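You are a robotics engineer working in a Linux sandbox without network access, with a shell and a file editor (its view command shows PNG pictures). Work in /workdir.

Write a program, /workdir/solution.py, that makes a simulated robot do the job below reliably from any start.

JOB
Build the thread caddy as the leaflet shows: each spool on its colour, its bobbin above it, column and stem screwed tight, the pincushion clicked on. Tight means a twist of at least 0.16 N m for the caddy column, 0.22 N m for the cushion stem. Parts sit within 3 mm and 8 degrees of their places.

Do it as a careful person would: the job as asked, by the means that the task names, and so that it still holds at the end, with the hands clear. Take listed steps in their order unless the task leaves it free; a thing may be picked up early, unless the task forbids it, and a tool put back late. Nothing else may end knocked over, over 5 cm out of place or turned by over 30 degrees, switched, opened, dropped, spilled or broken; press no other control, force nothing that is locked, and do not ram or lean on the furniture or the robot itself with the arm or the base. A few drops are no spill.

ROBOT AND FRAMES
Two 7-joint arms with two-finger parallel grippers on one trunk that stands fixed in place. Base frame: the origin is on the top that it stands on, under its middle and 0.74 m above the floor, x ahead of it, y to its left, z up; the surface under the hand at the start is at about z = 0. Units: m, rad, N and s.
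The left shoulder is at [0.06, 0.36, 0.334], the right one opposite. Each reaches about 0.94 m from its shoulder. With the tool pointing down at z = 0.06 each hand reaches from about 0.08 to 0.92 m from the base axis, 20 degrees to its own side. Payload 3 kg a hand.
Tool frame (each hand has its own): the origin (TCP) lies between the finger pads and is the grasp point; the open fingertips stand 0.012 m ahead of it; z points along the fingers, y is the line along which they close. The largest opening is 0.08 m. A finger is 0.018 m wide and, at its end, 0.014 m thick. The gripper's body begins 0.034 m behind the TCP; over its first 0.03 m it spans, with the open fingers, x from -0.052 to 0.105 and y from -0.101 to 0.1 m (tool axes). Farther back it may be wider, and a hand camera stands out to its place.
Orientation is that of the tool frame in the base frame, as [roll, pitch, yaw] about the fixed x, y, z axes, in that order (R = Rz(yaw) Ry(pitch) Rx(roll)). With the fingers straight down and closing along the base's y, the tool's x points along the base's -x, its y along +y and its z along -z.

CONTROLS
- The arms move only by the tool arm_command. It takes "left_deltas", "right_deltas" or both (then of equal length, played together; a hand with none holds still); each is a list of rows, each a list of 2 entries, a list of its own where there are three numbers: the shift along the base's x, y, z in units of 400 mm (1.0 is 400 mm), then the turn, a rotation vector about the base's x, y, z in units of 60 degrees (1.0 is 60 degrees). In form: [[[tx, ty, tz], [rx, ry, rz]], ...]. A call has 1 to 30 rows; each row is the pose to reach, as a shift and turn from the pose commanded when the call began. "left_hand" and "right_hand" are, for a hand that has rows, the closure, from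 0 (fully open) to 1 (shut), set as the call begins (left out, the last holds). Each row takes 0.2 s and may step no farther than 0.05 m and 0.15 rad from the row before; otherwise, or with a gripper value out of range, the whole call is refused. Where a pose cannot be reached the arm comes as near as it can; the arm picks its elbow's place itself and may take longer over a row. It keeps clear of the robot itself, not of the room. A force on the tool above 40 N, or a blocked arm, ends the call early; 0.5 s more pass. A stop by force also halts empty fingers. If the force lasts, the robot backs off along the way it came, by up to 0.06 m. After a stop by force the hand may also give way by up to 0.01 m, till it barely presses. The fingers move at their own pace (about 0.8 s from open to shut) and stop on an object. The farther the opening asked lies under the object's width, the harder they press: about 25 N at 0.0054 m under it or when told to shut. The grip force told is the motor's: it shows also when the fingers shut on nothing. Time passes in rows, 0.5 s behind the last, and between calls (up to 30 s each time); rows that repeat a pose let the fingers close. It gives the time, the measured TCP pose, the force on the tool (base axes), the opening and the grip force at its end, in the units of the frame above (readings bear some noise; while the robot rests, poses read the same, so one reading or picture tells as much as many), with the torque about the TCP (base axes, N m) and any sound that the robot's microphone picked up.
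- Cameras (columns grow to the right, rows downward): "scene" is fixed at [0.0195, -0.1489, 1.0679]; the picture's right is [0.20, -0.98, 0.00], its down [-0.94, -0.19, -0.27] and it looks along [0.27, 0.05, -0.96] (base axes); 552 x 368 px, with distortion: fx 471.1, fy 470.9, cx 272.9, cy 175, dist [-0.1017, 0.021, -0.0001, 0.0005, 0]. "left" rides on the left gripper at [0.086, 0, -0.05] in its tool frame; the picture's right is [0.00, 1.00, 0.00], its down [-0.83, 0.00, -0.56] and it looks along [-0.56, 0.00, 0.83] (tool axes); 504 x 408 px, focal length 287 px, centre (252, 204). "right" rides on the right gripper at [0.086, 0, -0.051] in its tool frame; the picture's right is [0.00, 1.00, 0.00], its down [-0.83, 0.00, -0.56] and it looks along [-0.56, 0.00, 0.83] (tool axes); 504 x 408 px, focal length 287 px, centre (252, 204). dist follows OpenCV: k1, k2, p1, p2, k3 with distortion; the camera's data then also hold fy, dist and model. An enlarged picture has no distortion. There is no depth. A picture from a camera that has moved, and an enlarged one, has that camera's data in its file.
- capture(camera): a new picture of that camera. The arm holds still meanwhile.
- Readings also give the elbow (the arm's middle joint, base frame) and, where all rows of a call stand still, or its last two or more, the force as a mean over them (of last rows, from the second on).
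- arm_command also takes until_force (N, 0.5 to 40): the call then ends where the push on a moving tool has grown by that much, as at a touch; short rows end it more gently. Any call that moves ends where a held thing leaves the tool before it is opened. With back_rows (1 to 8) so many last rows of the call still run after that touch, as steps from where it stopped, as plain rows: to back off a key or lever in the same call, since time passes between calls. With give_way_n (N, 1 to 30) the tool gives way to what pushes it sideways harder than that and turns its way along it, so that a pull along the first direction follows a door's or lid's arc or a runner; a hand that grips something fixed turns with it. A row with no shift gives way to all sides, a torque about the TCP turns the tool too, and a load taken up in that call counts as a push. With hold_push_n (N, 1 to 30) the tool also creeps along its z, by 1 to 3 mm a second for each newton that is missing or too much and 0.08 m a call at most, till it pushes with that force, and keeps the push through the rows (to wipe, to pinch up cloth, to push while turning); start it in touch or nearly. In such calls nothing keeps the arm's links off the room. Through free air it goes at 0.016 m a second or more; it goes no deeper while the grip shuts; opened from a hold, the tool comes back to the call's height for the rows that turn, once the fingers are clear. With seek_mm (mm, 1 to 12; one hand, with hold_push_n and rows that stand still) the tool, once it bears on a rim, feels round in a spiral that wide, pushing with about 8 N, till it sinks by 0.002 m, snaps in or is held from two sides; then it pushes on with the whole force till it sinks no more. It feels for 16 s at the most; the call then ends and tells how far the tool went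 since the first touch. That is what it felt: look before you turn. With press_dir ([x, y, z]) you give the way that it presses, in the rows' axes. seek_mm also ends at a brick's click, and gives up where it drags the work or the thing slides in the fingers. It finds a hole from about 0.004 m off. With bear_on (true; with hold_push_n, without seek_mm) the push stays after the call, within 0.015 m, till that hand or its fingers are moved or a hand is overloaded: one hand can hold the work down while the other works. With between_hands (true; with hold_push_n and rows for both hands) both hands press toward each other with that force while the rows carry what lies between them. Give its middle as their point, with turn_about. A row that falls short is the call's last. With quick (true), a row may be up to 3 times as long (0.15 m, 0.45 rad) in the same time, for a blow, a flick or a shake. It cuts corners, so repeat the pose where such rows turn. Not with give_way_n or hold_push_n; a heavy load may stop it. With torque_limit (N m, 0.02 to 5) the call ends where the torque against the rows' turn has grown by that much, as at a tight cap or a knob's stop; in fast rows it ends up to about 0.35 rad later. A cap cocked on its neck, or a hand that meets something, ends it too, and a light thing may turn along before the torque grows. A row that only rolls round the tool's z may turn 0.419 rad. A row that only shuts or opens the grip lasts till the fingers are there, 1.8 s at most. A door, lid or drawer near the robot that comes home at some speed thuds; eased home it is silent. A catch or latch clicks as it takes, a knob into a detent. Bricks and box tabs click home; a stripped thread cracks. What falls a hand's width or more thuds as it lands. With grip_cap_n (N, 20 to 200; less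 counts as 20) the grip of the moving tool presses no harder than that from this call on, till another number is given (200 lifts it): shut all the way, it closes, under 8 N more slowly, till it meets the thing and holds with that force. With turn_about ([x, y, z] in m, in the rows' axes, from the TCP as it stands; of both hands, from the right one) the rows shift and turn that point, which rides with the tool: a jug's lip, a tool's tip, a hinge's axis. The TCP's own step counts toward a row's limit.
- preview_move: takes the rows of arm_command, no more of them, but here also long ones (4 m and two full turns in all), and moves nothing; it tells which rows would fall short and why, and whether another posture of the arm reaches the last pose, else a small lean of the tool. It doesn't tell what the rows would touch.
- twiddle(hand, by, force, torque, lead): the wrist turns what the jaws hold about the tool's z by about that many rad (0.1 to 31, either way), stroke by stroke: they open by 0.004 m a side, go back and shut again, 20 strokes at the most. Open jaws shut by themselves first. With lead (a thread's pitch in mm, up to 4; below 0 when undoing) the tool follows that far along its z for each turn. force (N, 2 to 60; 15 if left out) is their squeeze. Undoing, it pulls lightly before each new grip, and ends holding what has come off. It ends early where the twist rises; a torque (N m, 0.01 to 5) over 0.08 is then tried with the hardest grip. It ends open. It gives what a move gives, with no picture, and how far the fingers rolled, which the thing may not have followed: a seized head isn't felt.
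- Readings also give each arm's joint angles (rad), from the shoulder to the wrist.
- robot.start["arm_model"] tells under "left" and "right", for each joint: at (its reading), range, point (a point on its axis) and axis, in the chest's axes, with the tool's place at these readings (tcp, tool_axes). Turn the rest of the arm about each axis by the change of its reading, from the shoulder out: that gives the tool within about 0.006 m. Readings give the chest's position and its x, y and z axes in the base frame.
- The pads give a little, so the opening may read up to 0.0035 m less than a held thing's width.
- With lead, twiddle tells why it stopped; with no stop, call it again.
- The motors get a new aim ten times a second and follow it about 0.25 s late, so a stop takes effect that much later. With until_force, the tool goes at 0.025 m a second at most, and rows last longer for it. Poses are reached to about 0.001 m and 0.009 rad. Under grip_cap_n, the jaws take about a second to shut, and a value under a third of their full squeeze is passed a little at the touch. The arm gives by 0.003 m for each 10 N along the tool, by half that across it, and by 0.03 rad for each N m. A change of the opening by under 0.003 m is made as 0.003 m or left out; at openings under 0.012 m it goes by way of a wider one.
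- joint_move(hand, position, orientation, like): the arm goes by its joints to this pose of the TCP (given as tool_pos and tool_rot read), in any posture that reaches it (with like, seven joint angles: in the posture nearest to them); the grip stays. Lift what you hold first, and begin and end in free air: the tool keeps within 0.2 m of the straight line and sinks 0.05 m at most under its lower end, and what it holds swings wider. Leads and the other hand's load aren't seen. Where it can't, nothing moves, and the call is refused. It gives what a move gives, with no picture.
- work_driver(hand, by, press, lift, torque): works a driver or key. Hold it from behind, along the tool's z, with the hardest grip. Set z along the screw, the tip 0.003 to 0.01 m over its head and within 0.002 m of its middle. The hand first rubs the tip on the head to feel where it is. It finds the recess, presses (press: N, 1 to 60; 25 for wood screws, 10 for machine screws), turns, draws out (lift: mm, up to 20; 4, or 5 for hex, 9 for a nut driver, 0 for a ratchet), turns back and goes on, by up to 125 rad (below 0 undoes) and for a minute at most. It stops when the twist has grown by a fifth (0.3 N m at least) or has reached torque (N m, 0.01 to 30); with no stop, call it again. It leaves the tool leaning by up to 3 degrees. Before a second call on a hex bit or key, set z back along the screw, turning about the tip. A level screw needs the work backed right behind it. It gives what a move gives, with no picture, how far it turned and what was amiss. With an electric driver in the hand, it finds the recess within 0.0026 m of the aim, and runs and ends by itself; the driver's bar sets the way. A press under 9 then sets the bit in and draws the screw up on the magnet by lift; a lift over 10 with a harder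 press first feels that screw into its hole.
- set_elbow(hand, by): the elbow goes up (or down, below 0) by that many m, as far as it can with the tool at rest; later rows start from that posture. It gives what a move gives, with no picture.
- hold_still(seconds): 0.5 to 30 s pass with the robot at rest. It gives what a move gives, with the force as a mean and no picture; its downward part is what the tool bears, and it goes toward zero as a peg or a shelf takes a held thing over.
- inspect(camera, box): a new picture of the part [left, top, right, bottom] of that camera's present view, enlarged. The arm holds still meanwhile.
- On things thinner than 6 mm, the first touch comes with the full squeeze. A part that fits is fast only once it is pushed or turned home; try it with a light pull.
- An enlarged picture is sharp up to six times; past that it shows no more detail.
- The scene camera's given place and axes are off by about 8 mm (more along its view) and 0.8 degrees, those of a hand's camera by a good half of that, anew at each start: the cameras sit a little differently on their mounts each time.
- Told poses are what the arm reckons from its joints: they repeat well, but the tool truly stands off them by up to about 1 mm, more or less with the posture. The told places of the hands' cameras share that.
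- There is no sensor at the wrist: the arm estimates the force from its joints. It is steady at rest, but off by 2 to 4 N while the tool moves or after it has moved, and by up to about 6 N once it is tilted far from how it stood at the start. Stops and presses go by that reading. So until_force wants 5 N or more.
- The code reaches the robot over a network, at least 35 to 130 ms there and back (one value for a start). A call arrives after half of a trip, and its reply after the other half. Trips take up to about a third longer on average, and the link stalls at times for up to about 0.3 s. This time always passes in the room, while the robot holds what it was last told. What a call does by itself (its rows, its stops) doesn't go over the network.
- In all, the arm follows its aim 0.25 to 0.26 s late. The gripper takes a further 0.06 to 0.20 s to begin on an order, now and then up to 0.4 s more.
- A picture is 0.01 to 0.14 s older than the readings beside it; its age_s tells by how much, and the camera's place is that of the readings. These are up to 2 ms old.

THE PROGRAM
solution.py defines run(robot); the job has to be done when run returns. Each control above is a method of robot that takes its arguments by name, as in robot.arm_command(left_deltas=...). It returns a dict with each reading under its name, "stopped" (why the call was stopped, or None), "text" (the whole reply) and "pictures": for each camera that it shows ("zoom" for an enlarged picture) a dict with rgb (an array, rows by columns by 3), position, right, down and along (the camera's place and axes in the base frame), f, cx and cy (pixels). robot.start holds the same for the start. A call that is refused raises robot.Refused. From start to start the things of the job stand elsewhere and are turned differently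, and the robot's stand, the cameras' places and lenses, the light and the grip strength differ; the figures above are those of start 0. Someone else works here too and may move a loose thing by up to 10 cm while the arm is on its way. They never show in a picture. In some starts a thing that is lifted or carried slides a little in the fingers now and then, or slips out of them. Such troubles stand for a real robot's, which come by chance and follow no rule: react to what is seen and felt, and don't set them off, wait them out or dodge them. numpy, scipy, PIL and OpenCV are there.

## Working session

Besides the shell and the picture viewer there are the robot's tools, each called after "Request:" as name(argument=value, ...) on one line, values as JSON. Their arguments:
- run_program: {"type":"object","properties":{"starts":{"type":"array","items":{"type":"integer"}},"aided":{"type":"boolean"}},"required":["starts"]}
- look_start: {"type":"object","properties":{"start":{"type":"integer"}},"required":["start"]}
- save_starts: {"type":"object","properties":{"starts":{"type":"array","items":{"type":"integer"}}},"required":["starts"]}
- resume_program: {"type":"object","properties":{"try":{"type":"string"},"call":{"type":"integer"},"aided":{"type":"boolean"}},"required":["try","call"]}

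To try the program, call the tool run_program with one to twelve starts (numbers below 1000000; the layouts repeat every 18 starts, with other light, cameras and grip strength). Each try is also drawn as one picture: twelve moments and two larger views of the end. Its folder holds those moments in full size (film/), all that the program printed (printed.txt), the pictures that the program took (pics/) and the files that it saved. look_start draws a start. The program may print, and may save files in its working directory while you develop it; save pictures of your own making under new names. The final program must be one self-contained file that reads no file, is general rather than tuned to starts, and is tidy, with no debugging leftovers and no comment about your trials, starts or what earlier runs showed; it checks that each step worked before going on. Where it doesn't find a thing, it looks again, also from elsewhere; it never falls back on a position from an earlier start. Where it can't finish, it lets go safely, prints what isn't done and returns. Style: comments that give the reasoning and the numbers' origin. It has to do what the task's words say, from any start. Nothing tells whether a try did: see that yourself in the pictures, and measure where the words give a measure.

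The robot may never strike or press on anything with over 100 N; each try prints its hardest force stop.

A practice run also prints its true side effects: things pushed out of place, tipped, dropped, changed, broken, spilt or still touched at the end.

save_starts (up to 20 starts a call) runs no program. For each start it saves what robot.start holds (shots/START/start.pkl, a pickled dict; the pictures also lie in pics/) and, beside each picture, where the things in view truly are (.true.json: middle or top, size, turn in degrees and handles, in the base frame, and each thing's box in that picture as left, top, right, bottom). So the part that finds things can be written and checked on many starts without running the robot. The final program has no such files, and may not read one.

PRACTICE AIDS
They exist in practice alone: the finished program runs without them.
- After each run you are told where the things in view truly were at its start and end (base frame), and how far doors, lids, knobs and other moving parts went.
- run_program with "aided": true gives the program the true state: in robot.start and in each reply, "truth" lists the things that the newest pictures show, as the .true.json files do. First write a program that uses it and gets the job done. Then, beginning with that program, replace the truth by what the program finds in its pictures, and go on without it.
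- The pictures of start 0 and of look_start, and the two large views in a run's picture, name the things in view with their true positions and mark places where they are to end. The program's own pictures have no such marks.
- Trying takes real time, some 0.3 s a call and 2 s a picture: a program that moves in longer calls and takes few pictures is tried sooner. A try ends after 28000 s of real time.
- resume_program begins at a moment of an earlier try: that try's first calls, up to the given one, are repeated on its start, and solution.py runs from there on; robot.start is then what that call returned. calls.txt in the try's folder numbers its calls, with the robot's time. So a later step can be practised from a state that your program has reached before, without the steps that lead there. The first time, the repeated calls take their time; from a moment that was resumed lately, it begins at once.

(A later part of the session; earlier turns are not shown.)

Request:
run_program(starts=[55,57,59,62,65,68,70,66,67,69,63,58])

```text
start 55: the program ran to its end; ended at 1468 s after 836 calls; force stops 0; side effects: none; picture: runs/029_start55/film.png
truly, at the start (base frame, m): caddy tier middle [0.386, -0.203, 0.043], turned -94.0 degrees; silk spool middle [0.305, -0.076, 0.029], turned -94.0 degrees; silk bobbin middle [0.341, 0.274, 0.01], turned -30.0 degrees; silk spool middle [0.458, 0.278, 0.029], turned -94.0 degrees; silk bobbin middle [0.26, -0.099, 0.01], turned 75.0 degrees; silk spool middle [0.394, 0.437, 0.029], turned -94.0 degrees; silk bobbin middle [0.184, -0.278, 0.006], turned 37.0 degrees; silk spool middle [0.383, 0.281, 0.029], turned -94.0 degrees; silk bobbin middle [0.296, -0.155, 0.01], turned -38.0 degrees; silk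 spool middle [0.365, -0.079, 0.029], turned -94.0 degrees; silk bobbin middle [0.295, 0.448, 0.01], turned -94.0 degrees; silk spool middle [0.388, 0.359, 0.029], turned -94.0 degrees; silk bobbin middle [0.236, -0.16, 0.01], turned 12.0 degrees; silk spool middle [0.34, 0.413, 0.029], turned -94.0 degrees; silk bobbin middle [0.261, 0.355, 0.01], turned 132.0 degrees; silk spool middle [0.333, 0.318, 0.029], turned -94.0 degrees
truly, at the end (base frame, m): caddy tier middle [0.309, 0.1, 0.149], turned -93.0 degrees; silk spool middle [0.256, 0.105, 0.047], turned 42.0 degrees; silk bobbin middle [0.256, 0.105, 0.078], turned -89.0 degrees; silk spool middle [0.289, 0.052, 0.047], turned 159.0 degrees; silk bobbin middle [0.289, 0.051, 0.078], turned 87.0 degrees; silk spool middle [0.349, 0.067, 0.047], turned -176.0 degrees; silk spool middle [0.354, 0.128, 0.047], turned -134.0 degrees; silk bobbin middle [0.354, 0.128, 0.078], turned 24.0 degrees; silk spool middle [0.296, 0.152, 0.047], turned -170.0 degrees; silk bobbin middle [0.296, 0.152, 0.078], turned -124.0 degrees; silk spool middle [0.264, 0.103, 0.145], turned -125.0 degrees; silk bobbin middle [0.264, 0.103, 0.176], turned 22.0 degrees; silk spool middle [0.329, 0.06, 0.145], turned -54.0 degrees; silk bobbin middle [0.329, 0.061, 0.176], turned 25.0 degrees; silk spool middle [0.333, 0.137, 0.145], turned 88.0 degrees; silk bobbin middle [0.334, 0.138, 0.176], turned 126.0 degrees
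green spool: the right arm was stopped: stopped in row 4 (right hand): the held thing left the tool; the commanded pose is now the measured one
yellow bobbin: the yellow bobbin is not where it was
The caddy is built.

start 57: the program ran to its end; ended at 1196 s after 715 calls; force stops 0; side effects: none; picture: runs/029_start57/film.png
truly, at the start (base frame, m): caddy tier middle [0.361, -0.217, 0.043], turned -97.0 degrees; silk spool middle [0.287, -0.087, 0.029], turned -97.0 degrees; silk bobbin middle [0.33, 0.33, 0.01], turned 86.0 degrees; silk spool middle [0.455, 0.26, 0.029], turned -97.0 degrees; silk bobbin middle [0.256, -0.172, 0.01], turned -179.0 degrees; silk spool middle [0.399, 0.421, 0.029], turned -97.0 degrees; silk bobbin middle [0.157, -0.222, 0.006], turned 26.0 degrees; silk spool middle [0.38, 0.266, 0.029], turned -97.0 degrees; silk bobbin middle [0.246, -0.067, 0.01], turned -75.0 degrees; silk spool middle [0.346, -0.093, 0.029], turned -97.0 degrees; silk bobbin middle [0.3, 0.437, 0.01], turned -97.0 degrees; silk spool middle [0.389, 0.343, 0.029], turned -97.0 degrees; silk bobbin middle [0.208, -0.15, 0.01], turned -86.0 degrees; silk spool middle [0.344, 0.399, 0.029], turned -97.0 degrees; silk bobbin middle [0.288, 0.289, 0.01], turned -83.0 degrees; silk spool middle [0.336, 0.289, 0.029], turned 76.0 degrees
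truly, at the end (base frame, m): caddy tier middle [0.299, 0.092, 0.149], turned -98.0 degrees; silk spool middle [0.246, 0.099, 0.047], turned 40.0 degrees; silk bobbin middle [0.246, 0.099, 0.078], turned 70.0 degrees; silk spool middle [0.276, 0.045, 0.047], turned 155.0 degrees; silk spool middle [0.337, 0.056, 0.047], turned 149.0 degrees; silk spool middle [0.345, 0.118, 0.047], turned 126.0 degrees; silk bobbin middle [0.345, 0.118, 0.078], turned 66.0 degrees; silk spool middle [0.288, 0.145, 0.047], turned -173.0 degrees; silk bobbin middle [0.288, 0.144, 0.078], turned 38.0 degrees; silk spool middle [0.255, 0.097, 0.145], turned 74.0 degrees; silk bobbin middle [0.255, 0.098, 0.176], turned -79.0 degrees; silk spool middle [0.316, 0.05, 0.145], turned -114.0 degrees; silk bobbin middle [0.315, 0.051, 0.176], turned -169.0 degrees; silk spool middle [0.326, 0.128, 0.145], turned 58.0 degrees; silk bobbin middle [0.326, 0.127, 0.176], turned -33.0 degrees; caddy column middle [0.298, 0.092, 0.083], turned 87.0 degrees
The caddy is built.

start 59: the program ran to its end; ended at 1378 s after 741 calls; force stops 0; side effects: none; picture: runs/029_start59/film.png
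truly, at the start (base frame, m): caddy tier middle [0.389, -0.233, 0.043], turned -104.0 degrees; silk spool middle [0.297, -0.203, 0.029], turned 137.0 degrees; silk bobbin middle [0.28, 0.316, 0.01], turned -92.0 degrees; silk spool middle [0.453, 0.259, 0.029], turned -92.0 degrees; silk bobbin middle [0.32, -0.09, 0.01], turned -151.0 degrees; silk spool middle [0.384, 0.415, 0.029], turned -92.0 degrees; silk spool middle [0.378, 0.259, 0.029], turned -92.0 degrees; silk bobbin middle [0.279, -0.08, 0.01], turned -104.0 degrees; silk spool middle [0.39, -0.108, 0.029], turned -104.0 degrees; silk bobbin middle [0.259, 0.376, 0.01], turned -5.0 degrees; silk spool middle [0.381, 0.337, 0.029], turned -92.0 degrees; silk bobbin middle [0.282, -0.127, 0.01], turned 51.0 degrees; silk spool middle [0.301, 0.4, 0.029], turned 98.0 degrees; silk bobbin middle [0.278, 0.261, 0.01], turned -92.0 degrees; silk spool middle [0.329, 0.272, 0.029], turned 23.0 degrees; silk bobbin middle [0.32, 0.334, 0.01], turned 8.0 degrees
truly, at the end (base frame, m): caddy tier middle [0.311, 0.079, 0.149], turned -91.0 degrees; silk spool middle [0.257, 0.081, 0.047], turned 146.0 degrees; silk bobbin middle [0.258, 0.082, 0.078], turned -63.0 degrees; silk spool middle [0.292, 0.03, 0.047], turned 155.0 degrees; silk spool middle [0.352, 0.047, 0.047], turned 5.0 degrees; silk spool middle [0.355, 0.109, 0.047], turned 136.0 degrees; silk bobbin middle [0.355, 0.109, 0.078], turned -38.0 degrees; silk spool middle [0.297, 0.13, 0.047], turned -166.0 degrees; silk bobbin middle [0.296, 0.13, 0.078], turned 71.0 degrees; silk spool middle [0.381, 0.337, 0.029], turned -92.0 degrees; silk bobbin middle [0.282, -0.127, 0.01], turned 51.0 degrees; silk spool middle [0.674, -0.021, 0.015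], turned 14.0 degrees; silk bobbin middle [0.278, 0.261, 0.01], turned -92.0 degrees; silk spool middle [0.334, 0.117, 0.145], turned -9.0 degrees; silk bobbin middle [0.32, 0.334, 0.01], turned 8.0 degrees; caddy column middle [0.311, 0.079, 0.083], turned 79.0 degrees
green spool: the green spool is not where it was
teal bobbin: the right arm would fall short
purple spool: the right arm was stopped: stopped in row 4 (right hand): the held thing left the tool; the commanded pose is now the measured one
purple spool: no grip reaches the purple spool
purple spool: no grip reaches the purple spool
purple spool: no grip reaches the purple spool
purple spool: no grip reaches the purple spool
purple spool: no grip reaches the purple spool
Not done: purple spool, blue spool, pink bobbin, purple bobbin, blue bobbin, cushion

start 62: the program ran to its end; ended at 1290 s after 766 calls; force stops 0; side effects: none; picture: runs/029_start62/film.png
truly, at the start (base frame, m): caddy tier middle [0.362, -0.19, 0.043], turned -85.0 degrees; silk spool middle [0.261, -0.079, 0.029], turned -85.0 degrees; silk bobbin middle [0.279, 0.256, 0.01], turned -130.0 degrees; silk spool middle [0.413, 0.271, 0.029], turned -92.0 degrees; silk spool middle [0.343, 0.426, 0.029], turned -92.0 degrees; silk bobbin middle [0.202, -0.269, 0.01], turned 13.0 degrees; silk spool middle [0.338, 0.27, 0.029], turned -92.0 degrees; silk bobbin middle [0.206, -0.082, 0.01], turned -85.0 degrees; silk spool middle [0.32, -0.071, 0.029], turned -85.0 degrees; silk bobbin middle [0.243, 0.433, 0.01], turned -92.0 degrees; silk spool middle [0.34, 0.348, 0.029], turned -92.0 degrees; silk bobbin middle [0.246, -0.121, 0.01], turned -179.0 degrees; silk spool middle [0.29, 0.399, 0.029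], turned -92.0 degrees; silk bobbin middle [0.233, 0.311, 0.01], turned -121.0 degrees; silk spool middle [0.285, 0.328, 0.029], turned 54.0 degrees; silk bobbin middle [0.236, 0.379, 0.01], turned -92.0 degrees
truly, at the end (base frame, m): caddy tier middle [0.271, 0.089, 0.149], turned -96.0 degrees; silk spool middle [0.219, 0.096, 0.047], turned 46.0 degrees; silk bobbin middle [0.219, 0.097, 0.078], turned 113.0 degrees; silk spool middle [0.248, 0.041, 0.047], turned 160.0 degrees; silk spool middle [0.309, 0.053, 0.047], turned -17.0 degrees; silk spool middle [0.319, 0.114, 0.047], turned 171.0 degrees; silk bobbin middle [0.319, 0.114, 0.078], turned -61.0 degrees; silk spool middle [0.262, 0.141, 0.047], turned -167.0 degrees; silk bobbin middle [0.262, 0.141, 0.078], turned -126.0 degrees; silk spool middle [0.226, 0.094, 0.145], turned 63.0 degrees; silk bobbin middle [0.227, 0.093, 0.176], turned -65.0 degrees; silk spool middle [0.289, 0.048, 0.145], turned -137.0 degrees; silk bobbin middle [0.289, 0.048, 0.176], turned 174.0 degrees; silk spool middle [0.298, 0.125, 0.145], turned 59.0 degrees; silk bobbin middle [0.298, 0.125, 0.176], turned -19.0 degrees; caddy column middle [0.271, 0.089, 0.083], turned -157.0 degrees
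green spool: the green spool is not where it was
The caddy is built.

start 65: the program ran to its end; ended at 1605 s after 958 calls; force stops 0; side effects: none; picture: runs/029_start65/film.png
truly, at the start (base frame, m): caddy tier middle [0.391, -0.142, 0.043], turned -84.0 degrees; silk spool middle [0.297, -0.13, 0.029], turned -87.0 degrees; silk bobbin middle [0.198, 0.371, 0.01], turned 51.0 degrees; silk spool middle [0.401, 0.332, 0.029], turned -88.0 degrees; silk spool middle [0.321, 0.482, 0.029], turned -88.0 degrees; silk spool middle [0.326, 0.326, 0.029], turned -88.0 degrees; silk spool middle [0.348, -0.024, 0.029], turned -84.0 degrees; silk bobbin middle [0.248, 0.495, 0.01], turned 47.0 degrees; silk spool middle [0.323, 0.404, 0.029], turned -88.0 degrees; silk bobbin middle [0.3, -0.058, 0.01], turned 145.0 degrees; silk spool middle [0.27, 0.453, 0.029], turned -88.0 degrees; silk bobbin middle [0.226, 0.321, 0.01], turned -88.0 degrees; silk spool middle [0.273, 0.358, 0.029], turned -88.0 degrees; silk bobbin middle [0.261, 0.411, 0.01], turned -58.0 degrees; caddy column middle [0.399, 0.487, 0.065], turned -88.0 degrees; cushion stem middle [0.413, -0.019, 0.047], turned -84.0 degrees
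truly, at the end (base frame, m): caddy tier middle [0.272, 0.143, 0.149], turned -88.0 degrees; silk spool middle [0.315, 0.113, 0.047], turned 168.0 degrees; silk bobbin middle [0.315, 0.112, 0.078], turned 77.0 degrees; silk spool middle [0.314, 0.175, 0.047], turned 145.0 degrees; silk bobbin middle [0.313, 0.175, 0.078], turned 20.0 degrees; silk spool middle [0.253, 0.193, 0.047], turned -163.0 degrees; silk bobbin middle [0.254, 0.192, 0.078], turned -147.0 degrees; silk spool middle [0.227, 0.142, 0.145], turned -7.0 degrees; silk bobbin middle [0.227, 0.141, 0.176], turned -106.0 degrees; silk spool middle [0.296, 0.104, 0.145], turned -165.0 degrees; silk bobbin middle [0.296, 0.105, 0.176], turned -139.0 degrees; silk spool middle [0.292, 0.182, 0.145], turned 115.0 degrees; silk bobbin middle [0.292, 0.182, 0.176], turned 63.0 degrees; caddy column middle [0.272, 0.143, 0.083], turned -146.0 degrees; cushion stem middle [0.272, 0.143, 0.179], turned 53.0 degrees; pincushion middle [0.272, 0.143, 0.231], turned -106.0 degrees
green spool: the right arm was stopped: stopped in row 4 (right hand): the held thing left the tool; the commanded pose is now the measured one
cushion: the cushion does not find its pin
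The caddy is built.

start 68: the program ran to its end; ended at 1187 s after 718 calls; force stops 0; side effects: none; picture: runs/029_start68/film.png
truly, at the start (base frame, m): caddy tier middle [0.402, -0.239, 0.043], turned -93.0 degrees; silk spool middle [0.288, -0.131, 0.029], turned 157.0 degrees; silk bobbin middle [0.265, 0.305, 0.01], turned -28.0 degrees; silk spool middle [0.466, 0.244, 0.029], turned -94.0 degrees; silk bobbin middle [0.24, -0.181, 0.01], turned -53.0 degrees; silk spool middle [0.402, 0.402, 0.029], turned -94.0 degrees; silk bobbin middle [0.116, -0.207, 0.006], turned -1.0 degrees; silk spool middle [0.391, 0.246, 0.029], turned -94.0 degrees; silk bobbin middle [0.246, -0.092, 0.01], turned -75.0 degrees; silk spool middle [0.378, -0.116, 0.029], turned -93.0 degrees; silk bobbin middle [0.341, 0.325, 0.01], turned 114.0 degrees; silk spool middle [0.396, 0.324, 0.029], turned -94.0 degrees; silk spool middle [0.283, 0.409, 0.029], turned -131.0 degrees; silk bobbin middle [0.291, 0.251, 0.01], turned -94.0 degrees; silk spool middle [0.342, 0.282, 0.029], turned -94.0 degrees; silk bobbin middle [0.294, 0.359, 0.01], turned -94.0 degrees
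truly, at the end (base frame, m): caddy tier middle [0.319, 0.069, 0.149], turned -94.0 degrees; silk spool middle [0.266, 0.073, 0.047], turned -86.0 degrees; silk bobbin middle [0.266, 0.073, 0.078], turned 50.0 degrees; silk spool middle [0.298, 0.019, 0.047], turned 152.0 degrees; silk spool middle [0.359, 0.035, 0.047], turned 142.0 degrees; silk spool middle [0.364, 0.096, 0.047], turned 141.0 degrees; silk bobbin middle [0.364, 0.097, 0.078], turned -90.0 degrees; silk spool middle [0.307, 0.12, 0.047], turned -167.0 degrees; silk bobbin middle [0.307, 0.12, 0.078], turned 48.0 degrees; silk spool middle [0.274, 0.072, 0.145], turned 61.0 degrees; silk bobbin middle [0.275, 0.072, 0.176], turned 83.0 degrees; silk spool middle [0.339, 0.028, 0.145], turned -165.0 degrees; silk bobbin middle [0.339, 0.029, 0.176], turned -86.0 degrees; silk spool middle [0.344, 0.105, 0.145], turned 94.0 degrees; silk bobbin middle [0.344, 0.106, 0.176], turned -38.0 degrees; caddy column middle [0.319, 0.069, 0.083], turned 45.0 degrees
The caddy is built.

start 70: the program ran to its end; ended at 1426 s after 844 calls; force stops 0; side effects: none; picture: runs/029_start70/film.png
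truly, at the start (base frame, m): caddy tier middle [0.403, -0.107, 0.043], turned -93.0 degrees; silk spool middle [0.33, 0.013, 0.029], turned 177.0 degrees; silk bobbin middle [0.271, 0.429, 0.01], turned -97.0 degrees; silk spool middle [0.461, 0.376, 0.029], turned -93.0 degrees; silk spool middle [0.394, 0.532, 0.029], turned -93.0 degrees; silk spool middle [0.386, 0.376, 0.029], turned -93.0 degrees; silk bobbin middle [0.307, -0.036, 0.01], turned 114.0 degrees; silk spool middle [0.379, 0.016, 0.029], turned -93.0 degrees; silk bobbin middle [0.27, 0.536, 0.01], turned 107.0 degrees; silk spool middle [0.39, 0.454, 0.029], turned -93.0 degrees; silk bobbin middle [0.302, -0.093, 0.01], turned 50.0 degrees; silk spool middle [0.341, 0.46, 0.029], turned 14.0 degrees; silk bobbin middle [0.27, 0.391, 0.01], turned 36.0 degrees; silk spool middle [0.339, 0.389, 0.029], turned -94.0 degrees; silk bobbin middle [0.287, 0.487, 0.01], turned -93.0 degrees; caddy column middle [0.472, 0.53, 0.065], turned -93.0 degrees
truly, at the end (base frame, m): caddy tier middle [0.318, 0.197, 0.149], turned -94.0 degrees; silk spool middle [0.266, 0.199, 0.047], turned -45.0 degrees; silk bobbin middle [0.266, 0.199, 0.078], turned 89.0 degrees; silk spool middle [0.3, 0.147, 0.047], turned -68.0 degrees; silk bobbin middle [0.299, 0.147, 0.078], turned 36.0 degrees; silk spool middle [0.36, 0.165, 0.047], turned 166.0 degrees; silk spool middle [0.362, 0.226, 0.047], turned -54.0 degrees; silk bobbin middle [0.362, 0.227, 0.078], turned 82.0 degrees; silk spool middle [0.304, 0.249, 0.047], turned -166.0 degrees; silk bobbin middle [0.304, 0.248, 0.078], turned 34.0 degrees; silk spool middle [0.274, 0.2, 0.145], turned -16.0 degrees; silk bobbin middle [0.273, 0.2, 0.176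], turned 176.0 degrees; silk spool middle [0.339, 0.156, 0.145], turned -67.0 degrees; silk bobbin middle [0.339, 0.157, 0.176], turned -67.0 degrees; silk spool middle [0.343, 0.234, 0.145], turned -10.0 degrees; silk bobbin middle [0.343, 0.234, 0.176], turned -45.0 degrees
The caddy is built.

start 66: the program ran to its end; ended at 1243 s after 748 calls; force stops 0; side effects: none; picture: runs/029_start66/film.png
truly, at the start (base frame, m): caddy tier middle [0.369, -0.217, 0.043], turned -96.0 degrees; silk spool middle [0.291, -0.089, 0.029], turned -96.0 degrees; silk bobbin middle [0.282, 0.329, 0.01], turned -96.0 degrees; silk spool middle [0.451, 0.262, 0.029], turned -96.0 degrees; silk bobbin middle [0.275, -0.192, 0.01], turned 1.0 degrees; silk spool middle [0.392, 0.422, 0.029], turned -96.0 degrees; silk spool middle [0.377, 0.267, 0.029], turned -96.0 degrees; silk bobbin middle [0.227, -0.104, 0.01], turned -1.0 degrees; silk spool middle [0.351, -0.093, 0.029], turned -96.0 degrees; silk bobbin middle [0.293, 0.436, 0.01], turned -96.0 degrees; silk spool middle [0.384, 0.344, 0.029], turned -96.0 degrees; silk bobbin middle [0.224, -0.148, 0.01], turned 66.0 degrees; silk spool middle [0.34, 0.366, 0.029], turned -117.0 degrees; silk bobbin middle [0.313, 0.255, 0.01], turned 46.0 degrees; silk spool middle [0.25, 0.274, 0.029], turned -51.0 degrees; silk bobbin middle [0.282, 0.382, 0.01], turned -96.0 degrees
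truly, at the end (base frame, m): caddy tier middle [0.299, 0.091, 0.149], turned -97.0 degrees; silk spool middle [0.246, 0.097, 0.047], turned 38.0 degrees; silk bobbin middle [0.246, 0.097, 0.078], turned -153.0 degrees; silk spool middle [0.337, 0.055, 0.047], turned 139.0 degrees; silk spool middle [0.344, 0.117, 0.047], turned -132.0 degrees; silk bobbin middle [0.344, 0.117, 0.078], turned -147.0 degrees; silk spool middle [0.288, 0.143, 0.047], turned 18.0 degrees; silk bobbin middle [0.288, 0.144, 0.078], turned 124.0 degrees; silk spool middle [0.255, 0.096, 0.145], turned -132.0 degrees; silk bobbin middle [0.254, 0.096, 0.176], turned 59.0 degrees; silk spool middle [0.316, 0.05, 0.145], turned -153.0 degrees; silk bobbin middle [0.317, 0.05, 0.176], turned -104.0 degrees; silk spool middle [0.326, 0.127, 0.145], turned -167.0 degrees; silk bobbin middle [0.326, 0.126, 0.176], turned 146.0 degrees; caddy column middle [0.298, 0.091, 0.083], turned -142.0 degrees; cushion stem middle [0.298, 0.091, 0.179], turned 8.0 degrees
pink bobbin: the pink bobbin is not where it was
The caddy is built.

start 67: the program ran to its end; ended at 1317 s after 742 calls; force stops 0; side effects: none; picture: runs/029_start67/film.png
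truly, at the start (base frame, m): caddy tier middle [0.385, -0.3, 0.043], turned -90.0 degrees; silk spool middle [0.286, -0.277, 0.029], turned -107.0 degrees; silk bobbin middle [0.285, 0.167, 0.01], turned -5.0 degrees; silk spool middle [0.424, 0.185, 0.029], turned -90.0 degrees; silk bobbin middle [0.241, -0.233, 0.01], turned -90.0 degrees; silk spool middle [0.35, 0.339, 0.029], turned -90.0 degrees; silk bobbin middle [0.218, -0.356, 0.01], turned 55.0 degrees; silk spool middle [0.349, 0.183, 0.029], turned -90.0 degrees; silk bobbin middle [0.254, -0.199, 0.01], turned -12.0 degrees; silk spool middle [0.356, -0.177, 0.029], turned -90.0 degrees; silk bobbin middle [0.25, 0.343, 0.01], turned -90.0 degrees; silk spool middle [0.349, 0.261, 0.029], turned -90.0 degrees; silk bobbin middle [0.29, -0.167, 0.01], turned 96.0 degrees; silk spool middle [0.298, 0.311, 0.029], turned -90.0 degrees; silk bobbin middle [0.249, 0.181, 0.01], turned -90.0 degrees; silk spool middle [0.297, 0.216, 0.029], turned -90.0 degrees
truly, at the end (base frame, m): caddy tier middle [0.288, 0.001, 0.149], turned -90.0 degrees; silk spool middle [0.234, 0.002, 0.047], turned -149.0 degrees; silk bobbin middle [0.234, 0.002, 0.078], turned 36.0 degrees; silk spool middle [0.271, -0.049, 0.047], turned 168.0 degrees; silk spool middle [0.33, -0.03, 0.047], turned -163.0 degrees; silk spool middle [0.33, 0.032, 0.047], turned 142.0 degrees; silk bobbin middle [0.33, 0.032, 0.078], turned 109.0 degrees; silk spool middle [0.271, 0.052, 0.047], turned -102.0 degrees; silk bobbin middle [0.271, 0.052, 0.078], turned -143.0 degrees; silk spool middle [0.242, 0.001, 0.145], turned 58.0 degrees; silk bobbin middle [0.243, 0.0, 0.176], turned 8.0 degrees; silk spool middle [0.31, -0.038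, 0.145], turned 53.0 degrees; silk bobbin middle [0.31, -0.038, 0.176], turned 76.0 degrees; silk spool middle [0.311, 0.04, 0.145], turned 100.0 degrees; silk bobbin middle [0.31, 0.04, 0.176], turned 35.0 degrees; caddy column middle [0.287, 0.001, 0.083], turned 98.0 degrees
tier: the tier is not where it was
The caddy is built.

start 69: the program ran to its end; ended at 1219 s after 719 calls; force stops 0; side effects: none; picture: runs/029_start69/film.png
truly, at the start (base frame, m): caddy tier middle [0.414, -0.145, 0.043], turned -89.0 degrees; silk spool middle [0.309, -0.036, 0.029], turned 165.0 degrees; silk bobbin middle [0.294, 0.397, 0.01], turned -62.0 degrees; silk spool middle [0.485, 0.306, 0.029], turned -100.0 degrees; silk bobbin middle [0.286, -0.088, 0.01], turned 45.0 degrees; silk spool middle [0.439, 0.47, 0.029], turned -100.0 degrees; silk bobbin middle [0.131, -0.16, 0.006], turned 141.0 degrees; silk spool middle [0.411, 0.317, 0.029], turned -100.0 degrees; silk bobbin middle [0.267, -0.026, 0.01], turned -89.0 degrees; silk spool middle [0.382, -0.024, 0.029], turned -89.0 degrees; silk bobbin middle [0.34, 0.479, 0.01], turned 87.0 degrees; silk spool middle [0.425, 0.393, 0.029], turned -100.0 degrees; silk bobbin middle [0.25, -0.134, 0.01], turned 165.0 degrees; silk spool middle [0.368, 0.42, 0.029], turned 170.0 degrees; silk bobbin middle [0.363, 0.311, 0.01], turned -33.0 degrees; silk spool middle [0.365, 0.359, 0.029], turned -100.0 degrees
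truly, at the end (base frame, m): caddy tier middle [0.329, 0.143, 0.149], turned -97.0 degrees; silk spool middle [0.277, 0.15, 0.047], turned 47.0 degrees; silk bobbin middle [0.277, 0.15, 0.078], turned 131.0 degrees; silk spool middle [0.306, 0.095, 0.047], turned 153.0 degrees; silk spool middle [0.368, 0.107, 0.047], turned -45.0 degrees; silk spool middle [0.375, 0.169, 0.047], turned 134.0 degrees; silk bobbin middle [0.376, 0.169, 0.078], turned -36.0 degrees; silk spool middle [0.319, 0.195, 0.047], turned -165.0 degrees; silk bobbin middle [0.319, 0.195, 0.078], turned 93.0 degrees; silk spool middle [0.285, 0.149, 0.145], turned -128.0 degrees; silk bobbin middle [0.285, 0.148, 0.176], turned 156.0 degrees; silk spool middle [0.347, 0.101, 0.145], turned 94.0 degrees; silk bobbin middle [0.347, 0.101, 0.176], turned -172.0 degrees; silk spool middle [0.356, 0.179, 0.145], turned 82.0 degrees; silk bobbin middle [0.356, 0.178, 0.176], turned -37.0 degrees; caddy column middle [0.329, 0.143, 0.083], turned 55.0 degrees
The caddy is built.

start 63: the program ran to its end; ended at 1302 s after 741 calls; force stops 0; side effects: none; picture: runs/029_start63/film.png
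truly, at the start (base frame, m): caddy tier middle [0.438, -0.274, 0.043], turned -84.0 degrees; silk spool middle [0.317, -0.168, 0.029], turned 33.0 degrees; silk bobbin middle [0.246, 0.245, 0.01], turned -84.0 degrees; silk spool middle [0.425, 0.212, 0.029], turned -84.0 degrees; silk bobbin middle [0.264, -0.222, 0.01], turned -30.0 degrees; silk spool middle [0.336, 0.357, 0.029], turned -84.0 degrees; silk bobbin middle [0.178, -0.35, 0.006], turned -82.0 degrees; silk spool middle [0.351, 0.202, 0.029], turned -84.0 degrees; silk bobbin middle [0.264, -0.162, 0.01], turned -100.0 degrees; silk spool middle [0.396, -0.155, 0.029], turned -84.0 degrees; silk bobbin middle [0.236, 0.352, 0.01], turned -84.0 degrees; silk spool middle [0.343, 0.28, 0.029], turned -84.0 degrees; silk bobbin middle [0.279, -0.275, 0.01], turned -68.0 degrees; silk spool middle [0.287, 0.324, 0.029], turned -84.0 degrees; silk bobbin middle [0.252, 0.19, 0.01], turned -84.0 degrees; silk spool middle [0.294, 0.257, 0.029], turned -46.0 degrees
truly, at the end (base frame, m): caddy tier middle [0.309, 0.015, 0.149], turned -82.0 degrees; silk spool middle [0.256, 0.01, 0.047], turned -51.0 degrees; silk bobbin middle [0.257, 0.01, 0.078], turned 60.0 degrees; silk spool middle [0.298, -0.036, 0.047], turned 159.0 degrees; silk bobbin middle [0.297, -0.037, 0.078], turned 86.0 degrees; silk spool middle [0.354, -0.012, 0.047], turned -9.0 degrees; silk spool middle [0.348, 0.05, 0.047], turned 152.0 degrees; silk bobbin middle [0.288, 0.064, 0.078], turned -98.0 degrees; silk spool middle [0.264, 0.009, 0.145], turned 62.0 degrees; silk bobbin middle [0.264, 0.009, 0.176], turned -68.0 degrees; silk spool middle [0.336, -0.02, 0.145], turned 50.0 degrees; silk bobbin middle [0.336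, -0.021, 0.176], turned 92.0 degrees; silk spool middle [0.325, 0.057, 0.145], turned 150.0 degrees; silk bobbin middle [0.325, 0.056, 0.176], turned -18.0 degrees; caddy column middle [0.309, 0.015, 0.083], turned -88.0 degrees; cushion stem middle [0.309, 0.015, 0.179], turned 174.0 degrees
yellow bobbin: the left arm would fall short
yellow bobbin: the left arm would fall short
yellow bobbin: the left arm would fall short
The caddy is built.

start 58: the program ran to its end; ended at 1763 s after 1071 calls; force stops 0; side effects: none; picture: runs/029_start58/film.png
truly, at the start (base frame, m): caddy tier middle [0.385, -0.035, 0.043], turned -84.0 degrees; silk spool middle [0.282, 0.074, 0.029], turned -84.0 degrees; silk bobbin middle [0.194, 0.485, 0.01], turned -88.0 degrees; silk spool middle [0.37, 0.441, 0.029], turned -88.0 degrees; silk bobbin middle [0.281, 0.024, 0.01], turned 1.0 degrees; silk spool middle [0.291, 0.592, 0.029], turned -88.0 degrees; silk spool middle [0.296, 0.436, 0.029], turned -88.0 degrees; silk bobbin middle [0.24, 0.007, 0.01], turned 5.0 degrees; silk bobbin middle [0.191, 0.592, 0.01], turned -88.0 degrees; silk spool middle [0.293, 0.514, 0.029], turned -88.0 degrees; silk bobbin middle [0.239, -0.041, 0.01], turned -84.0 degrees; silk spool middle [0.24, 0.562, 0.029], turned -88.0 degrees; silk bobbin middle [0.242, 0.413, 0.01], turned 52.0 degrees; silk spool middle [0.243, 0.467, 0.029], turned -88.0 degrees; silk bobbin middle [0.187, 0.538, 0.01], turned -88.0 degrees; caddy column middle [0.369, 0.596, 0.065], turned -88.0 degrees
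truly, at the end (base frame, m): caddy tier middle [0.252, 0.252, 0.149], turned -84.0 degrees; silk spool middle [0.298, 0.226, 0.047], turned -163.0 degrees; silk bobbin middle [0.299, 0.226, 0.078], turned -64.0 degrees; silk spool middle [0.291, 0.287, 0.047], turned 18.0 degrees; silk bobbin middle [0.291, 0.287, 0.078], turned -150.0 degrees; silk spool middle [0.23, 0.3, 0.047], turned -98.0 degrees; silk bobbin middle [0.231, 0.3, 0.078], turned 142.0 degrees; silk spool middle [0.208, 0.247, 0.145], turned -69.0 degrees; silk spool middle [0.279, 0.216, 0.145], turned 139.0 degrees; silk bobbin middle [0.279, 0.216, 0.176], turned -71.0 degrees; silk spool middle [0.271, 0.293, 0.145], turned 21.0 degrees; silk bobbin middle [0.271, 0.294, 0.176], turned -74.0 degrees; caddy column middle [0.252, 0.252, 0.083], turned 132.0 degrees; cushion stem middle [0.252, 0.252, 0.179], turned 167.0 degrees; pincushion middle [0.252, 0.252, 0.231], turned 140.0 degrees
green bobbin: the right arm was stopped: it fell short
green bobbin: the right arm was stopped: it fell short
cushion: the cushion is not where it was
The caddy is built.
```

```bash
cd /workdir; wc -l src/*; cat dev/mk.sh; ls runs | tail -15
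```

```text
   143 src/00_head.py
   201 src/10_shapes.py
   177 src/20_view.py
   167 src/30_find.py
   134 src/40_chain.py
   167 src/50_scene.py
   282 src/60_arm.py
   313 src/70_plan.py
   132 src/75_look.py
   356 src/80_job.py
  2072 total
#!/bin/bash
cat /workdir/src/[0-8]*.py "$@" > /workdir/solution.py
027_start46
027_start53
028_start45
029_start55
029_start57
029_start58
029_start59
029_start62
029_start63
029_start65
029_start66
029_start67
029_start68
029_start69
029_start70
```

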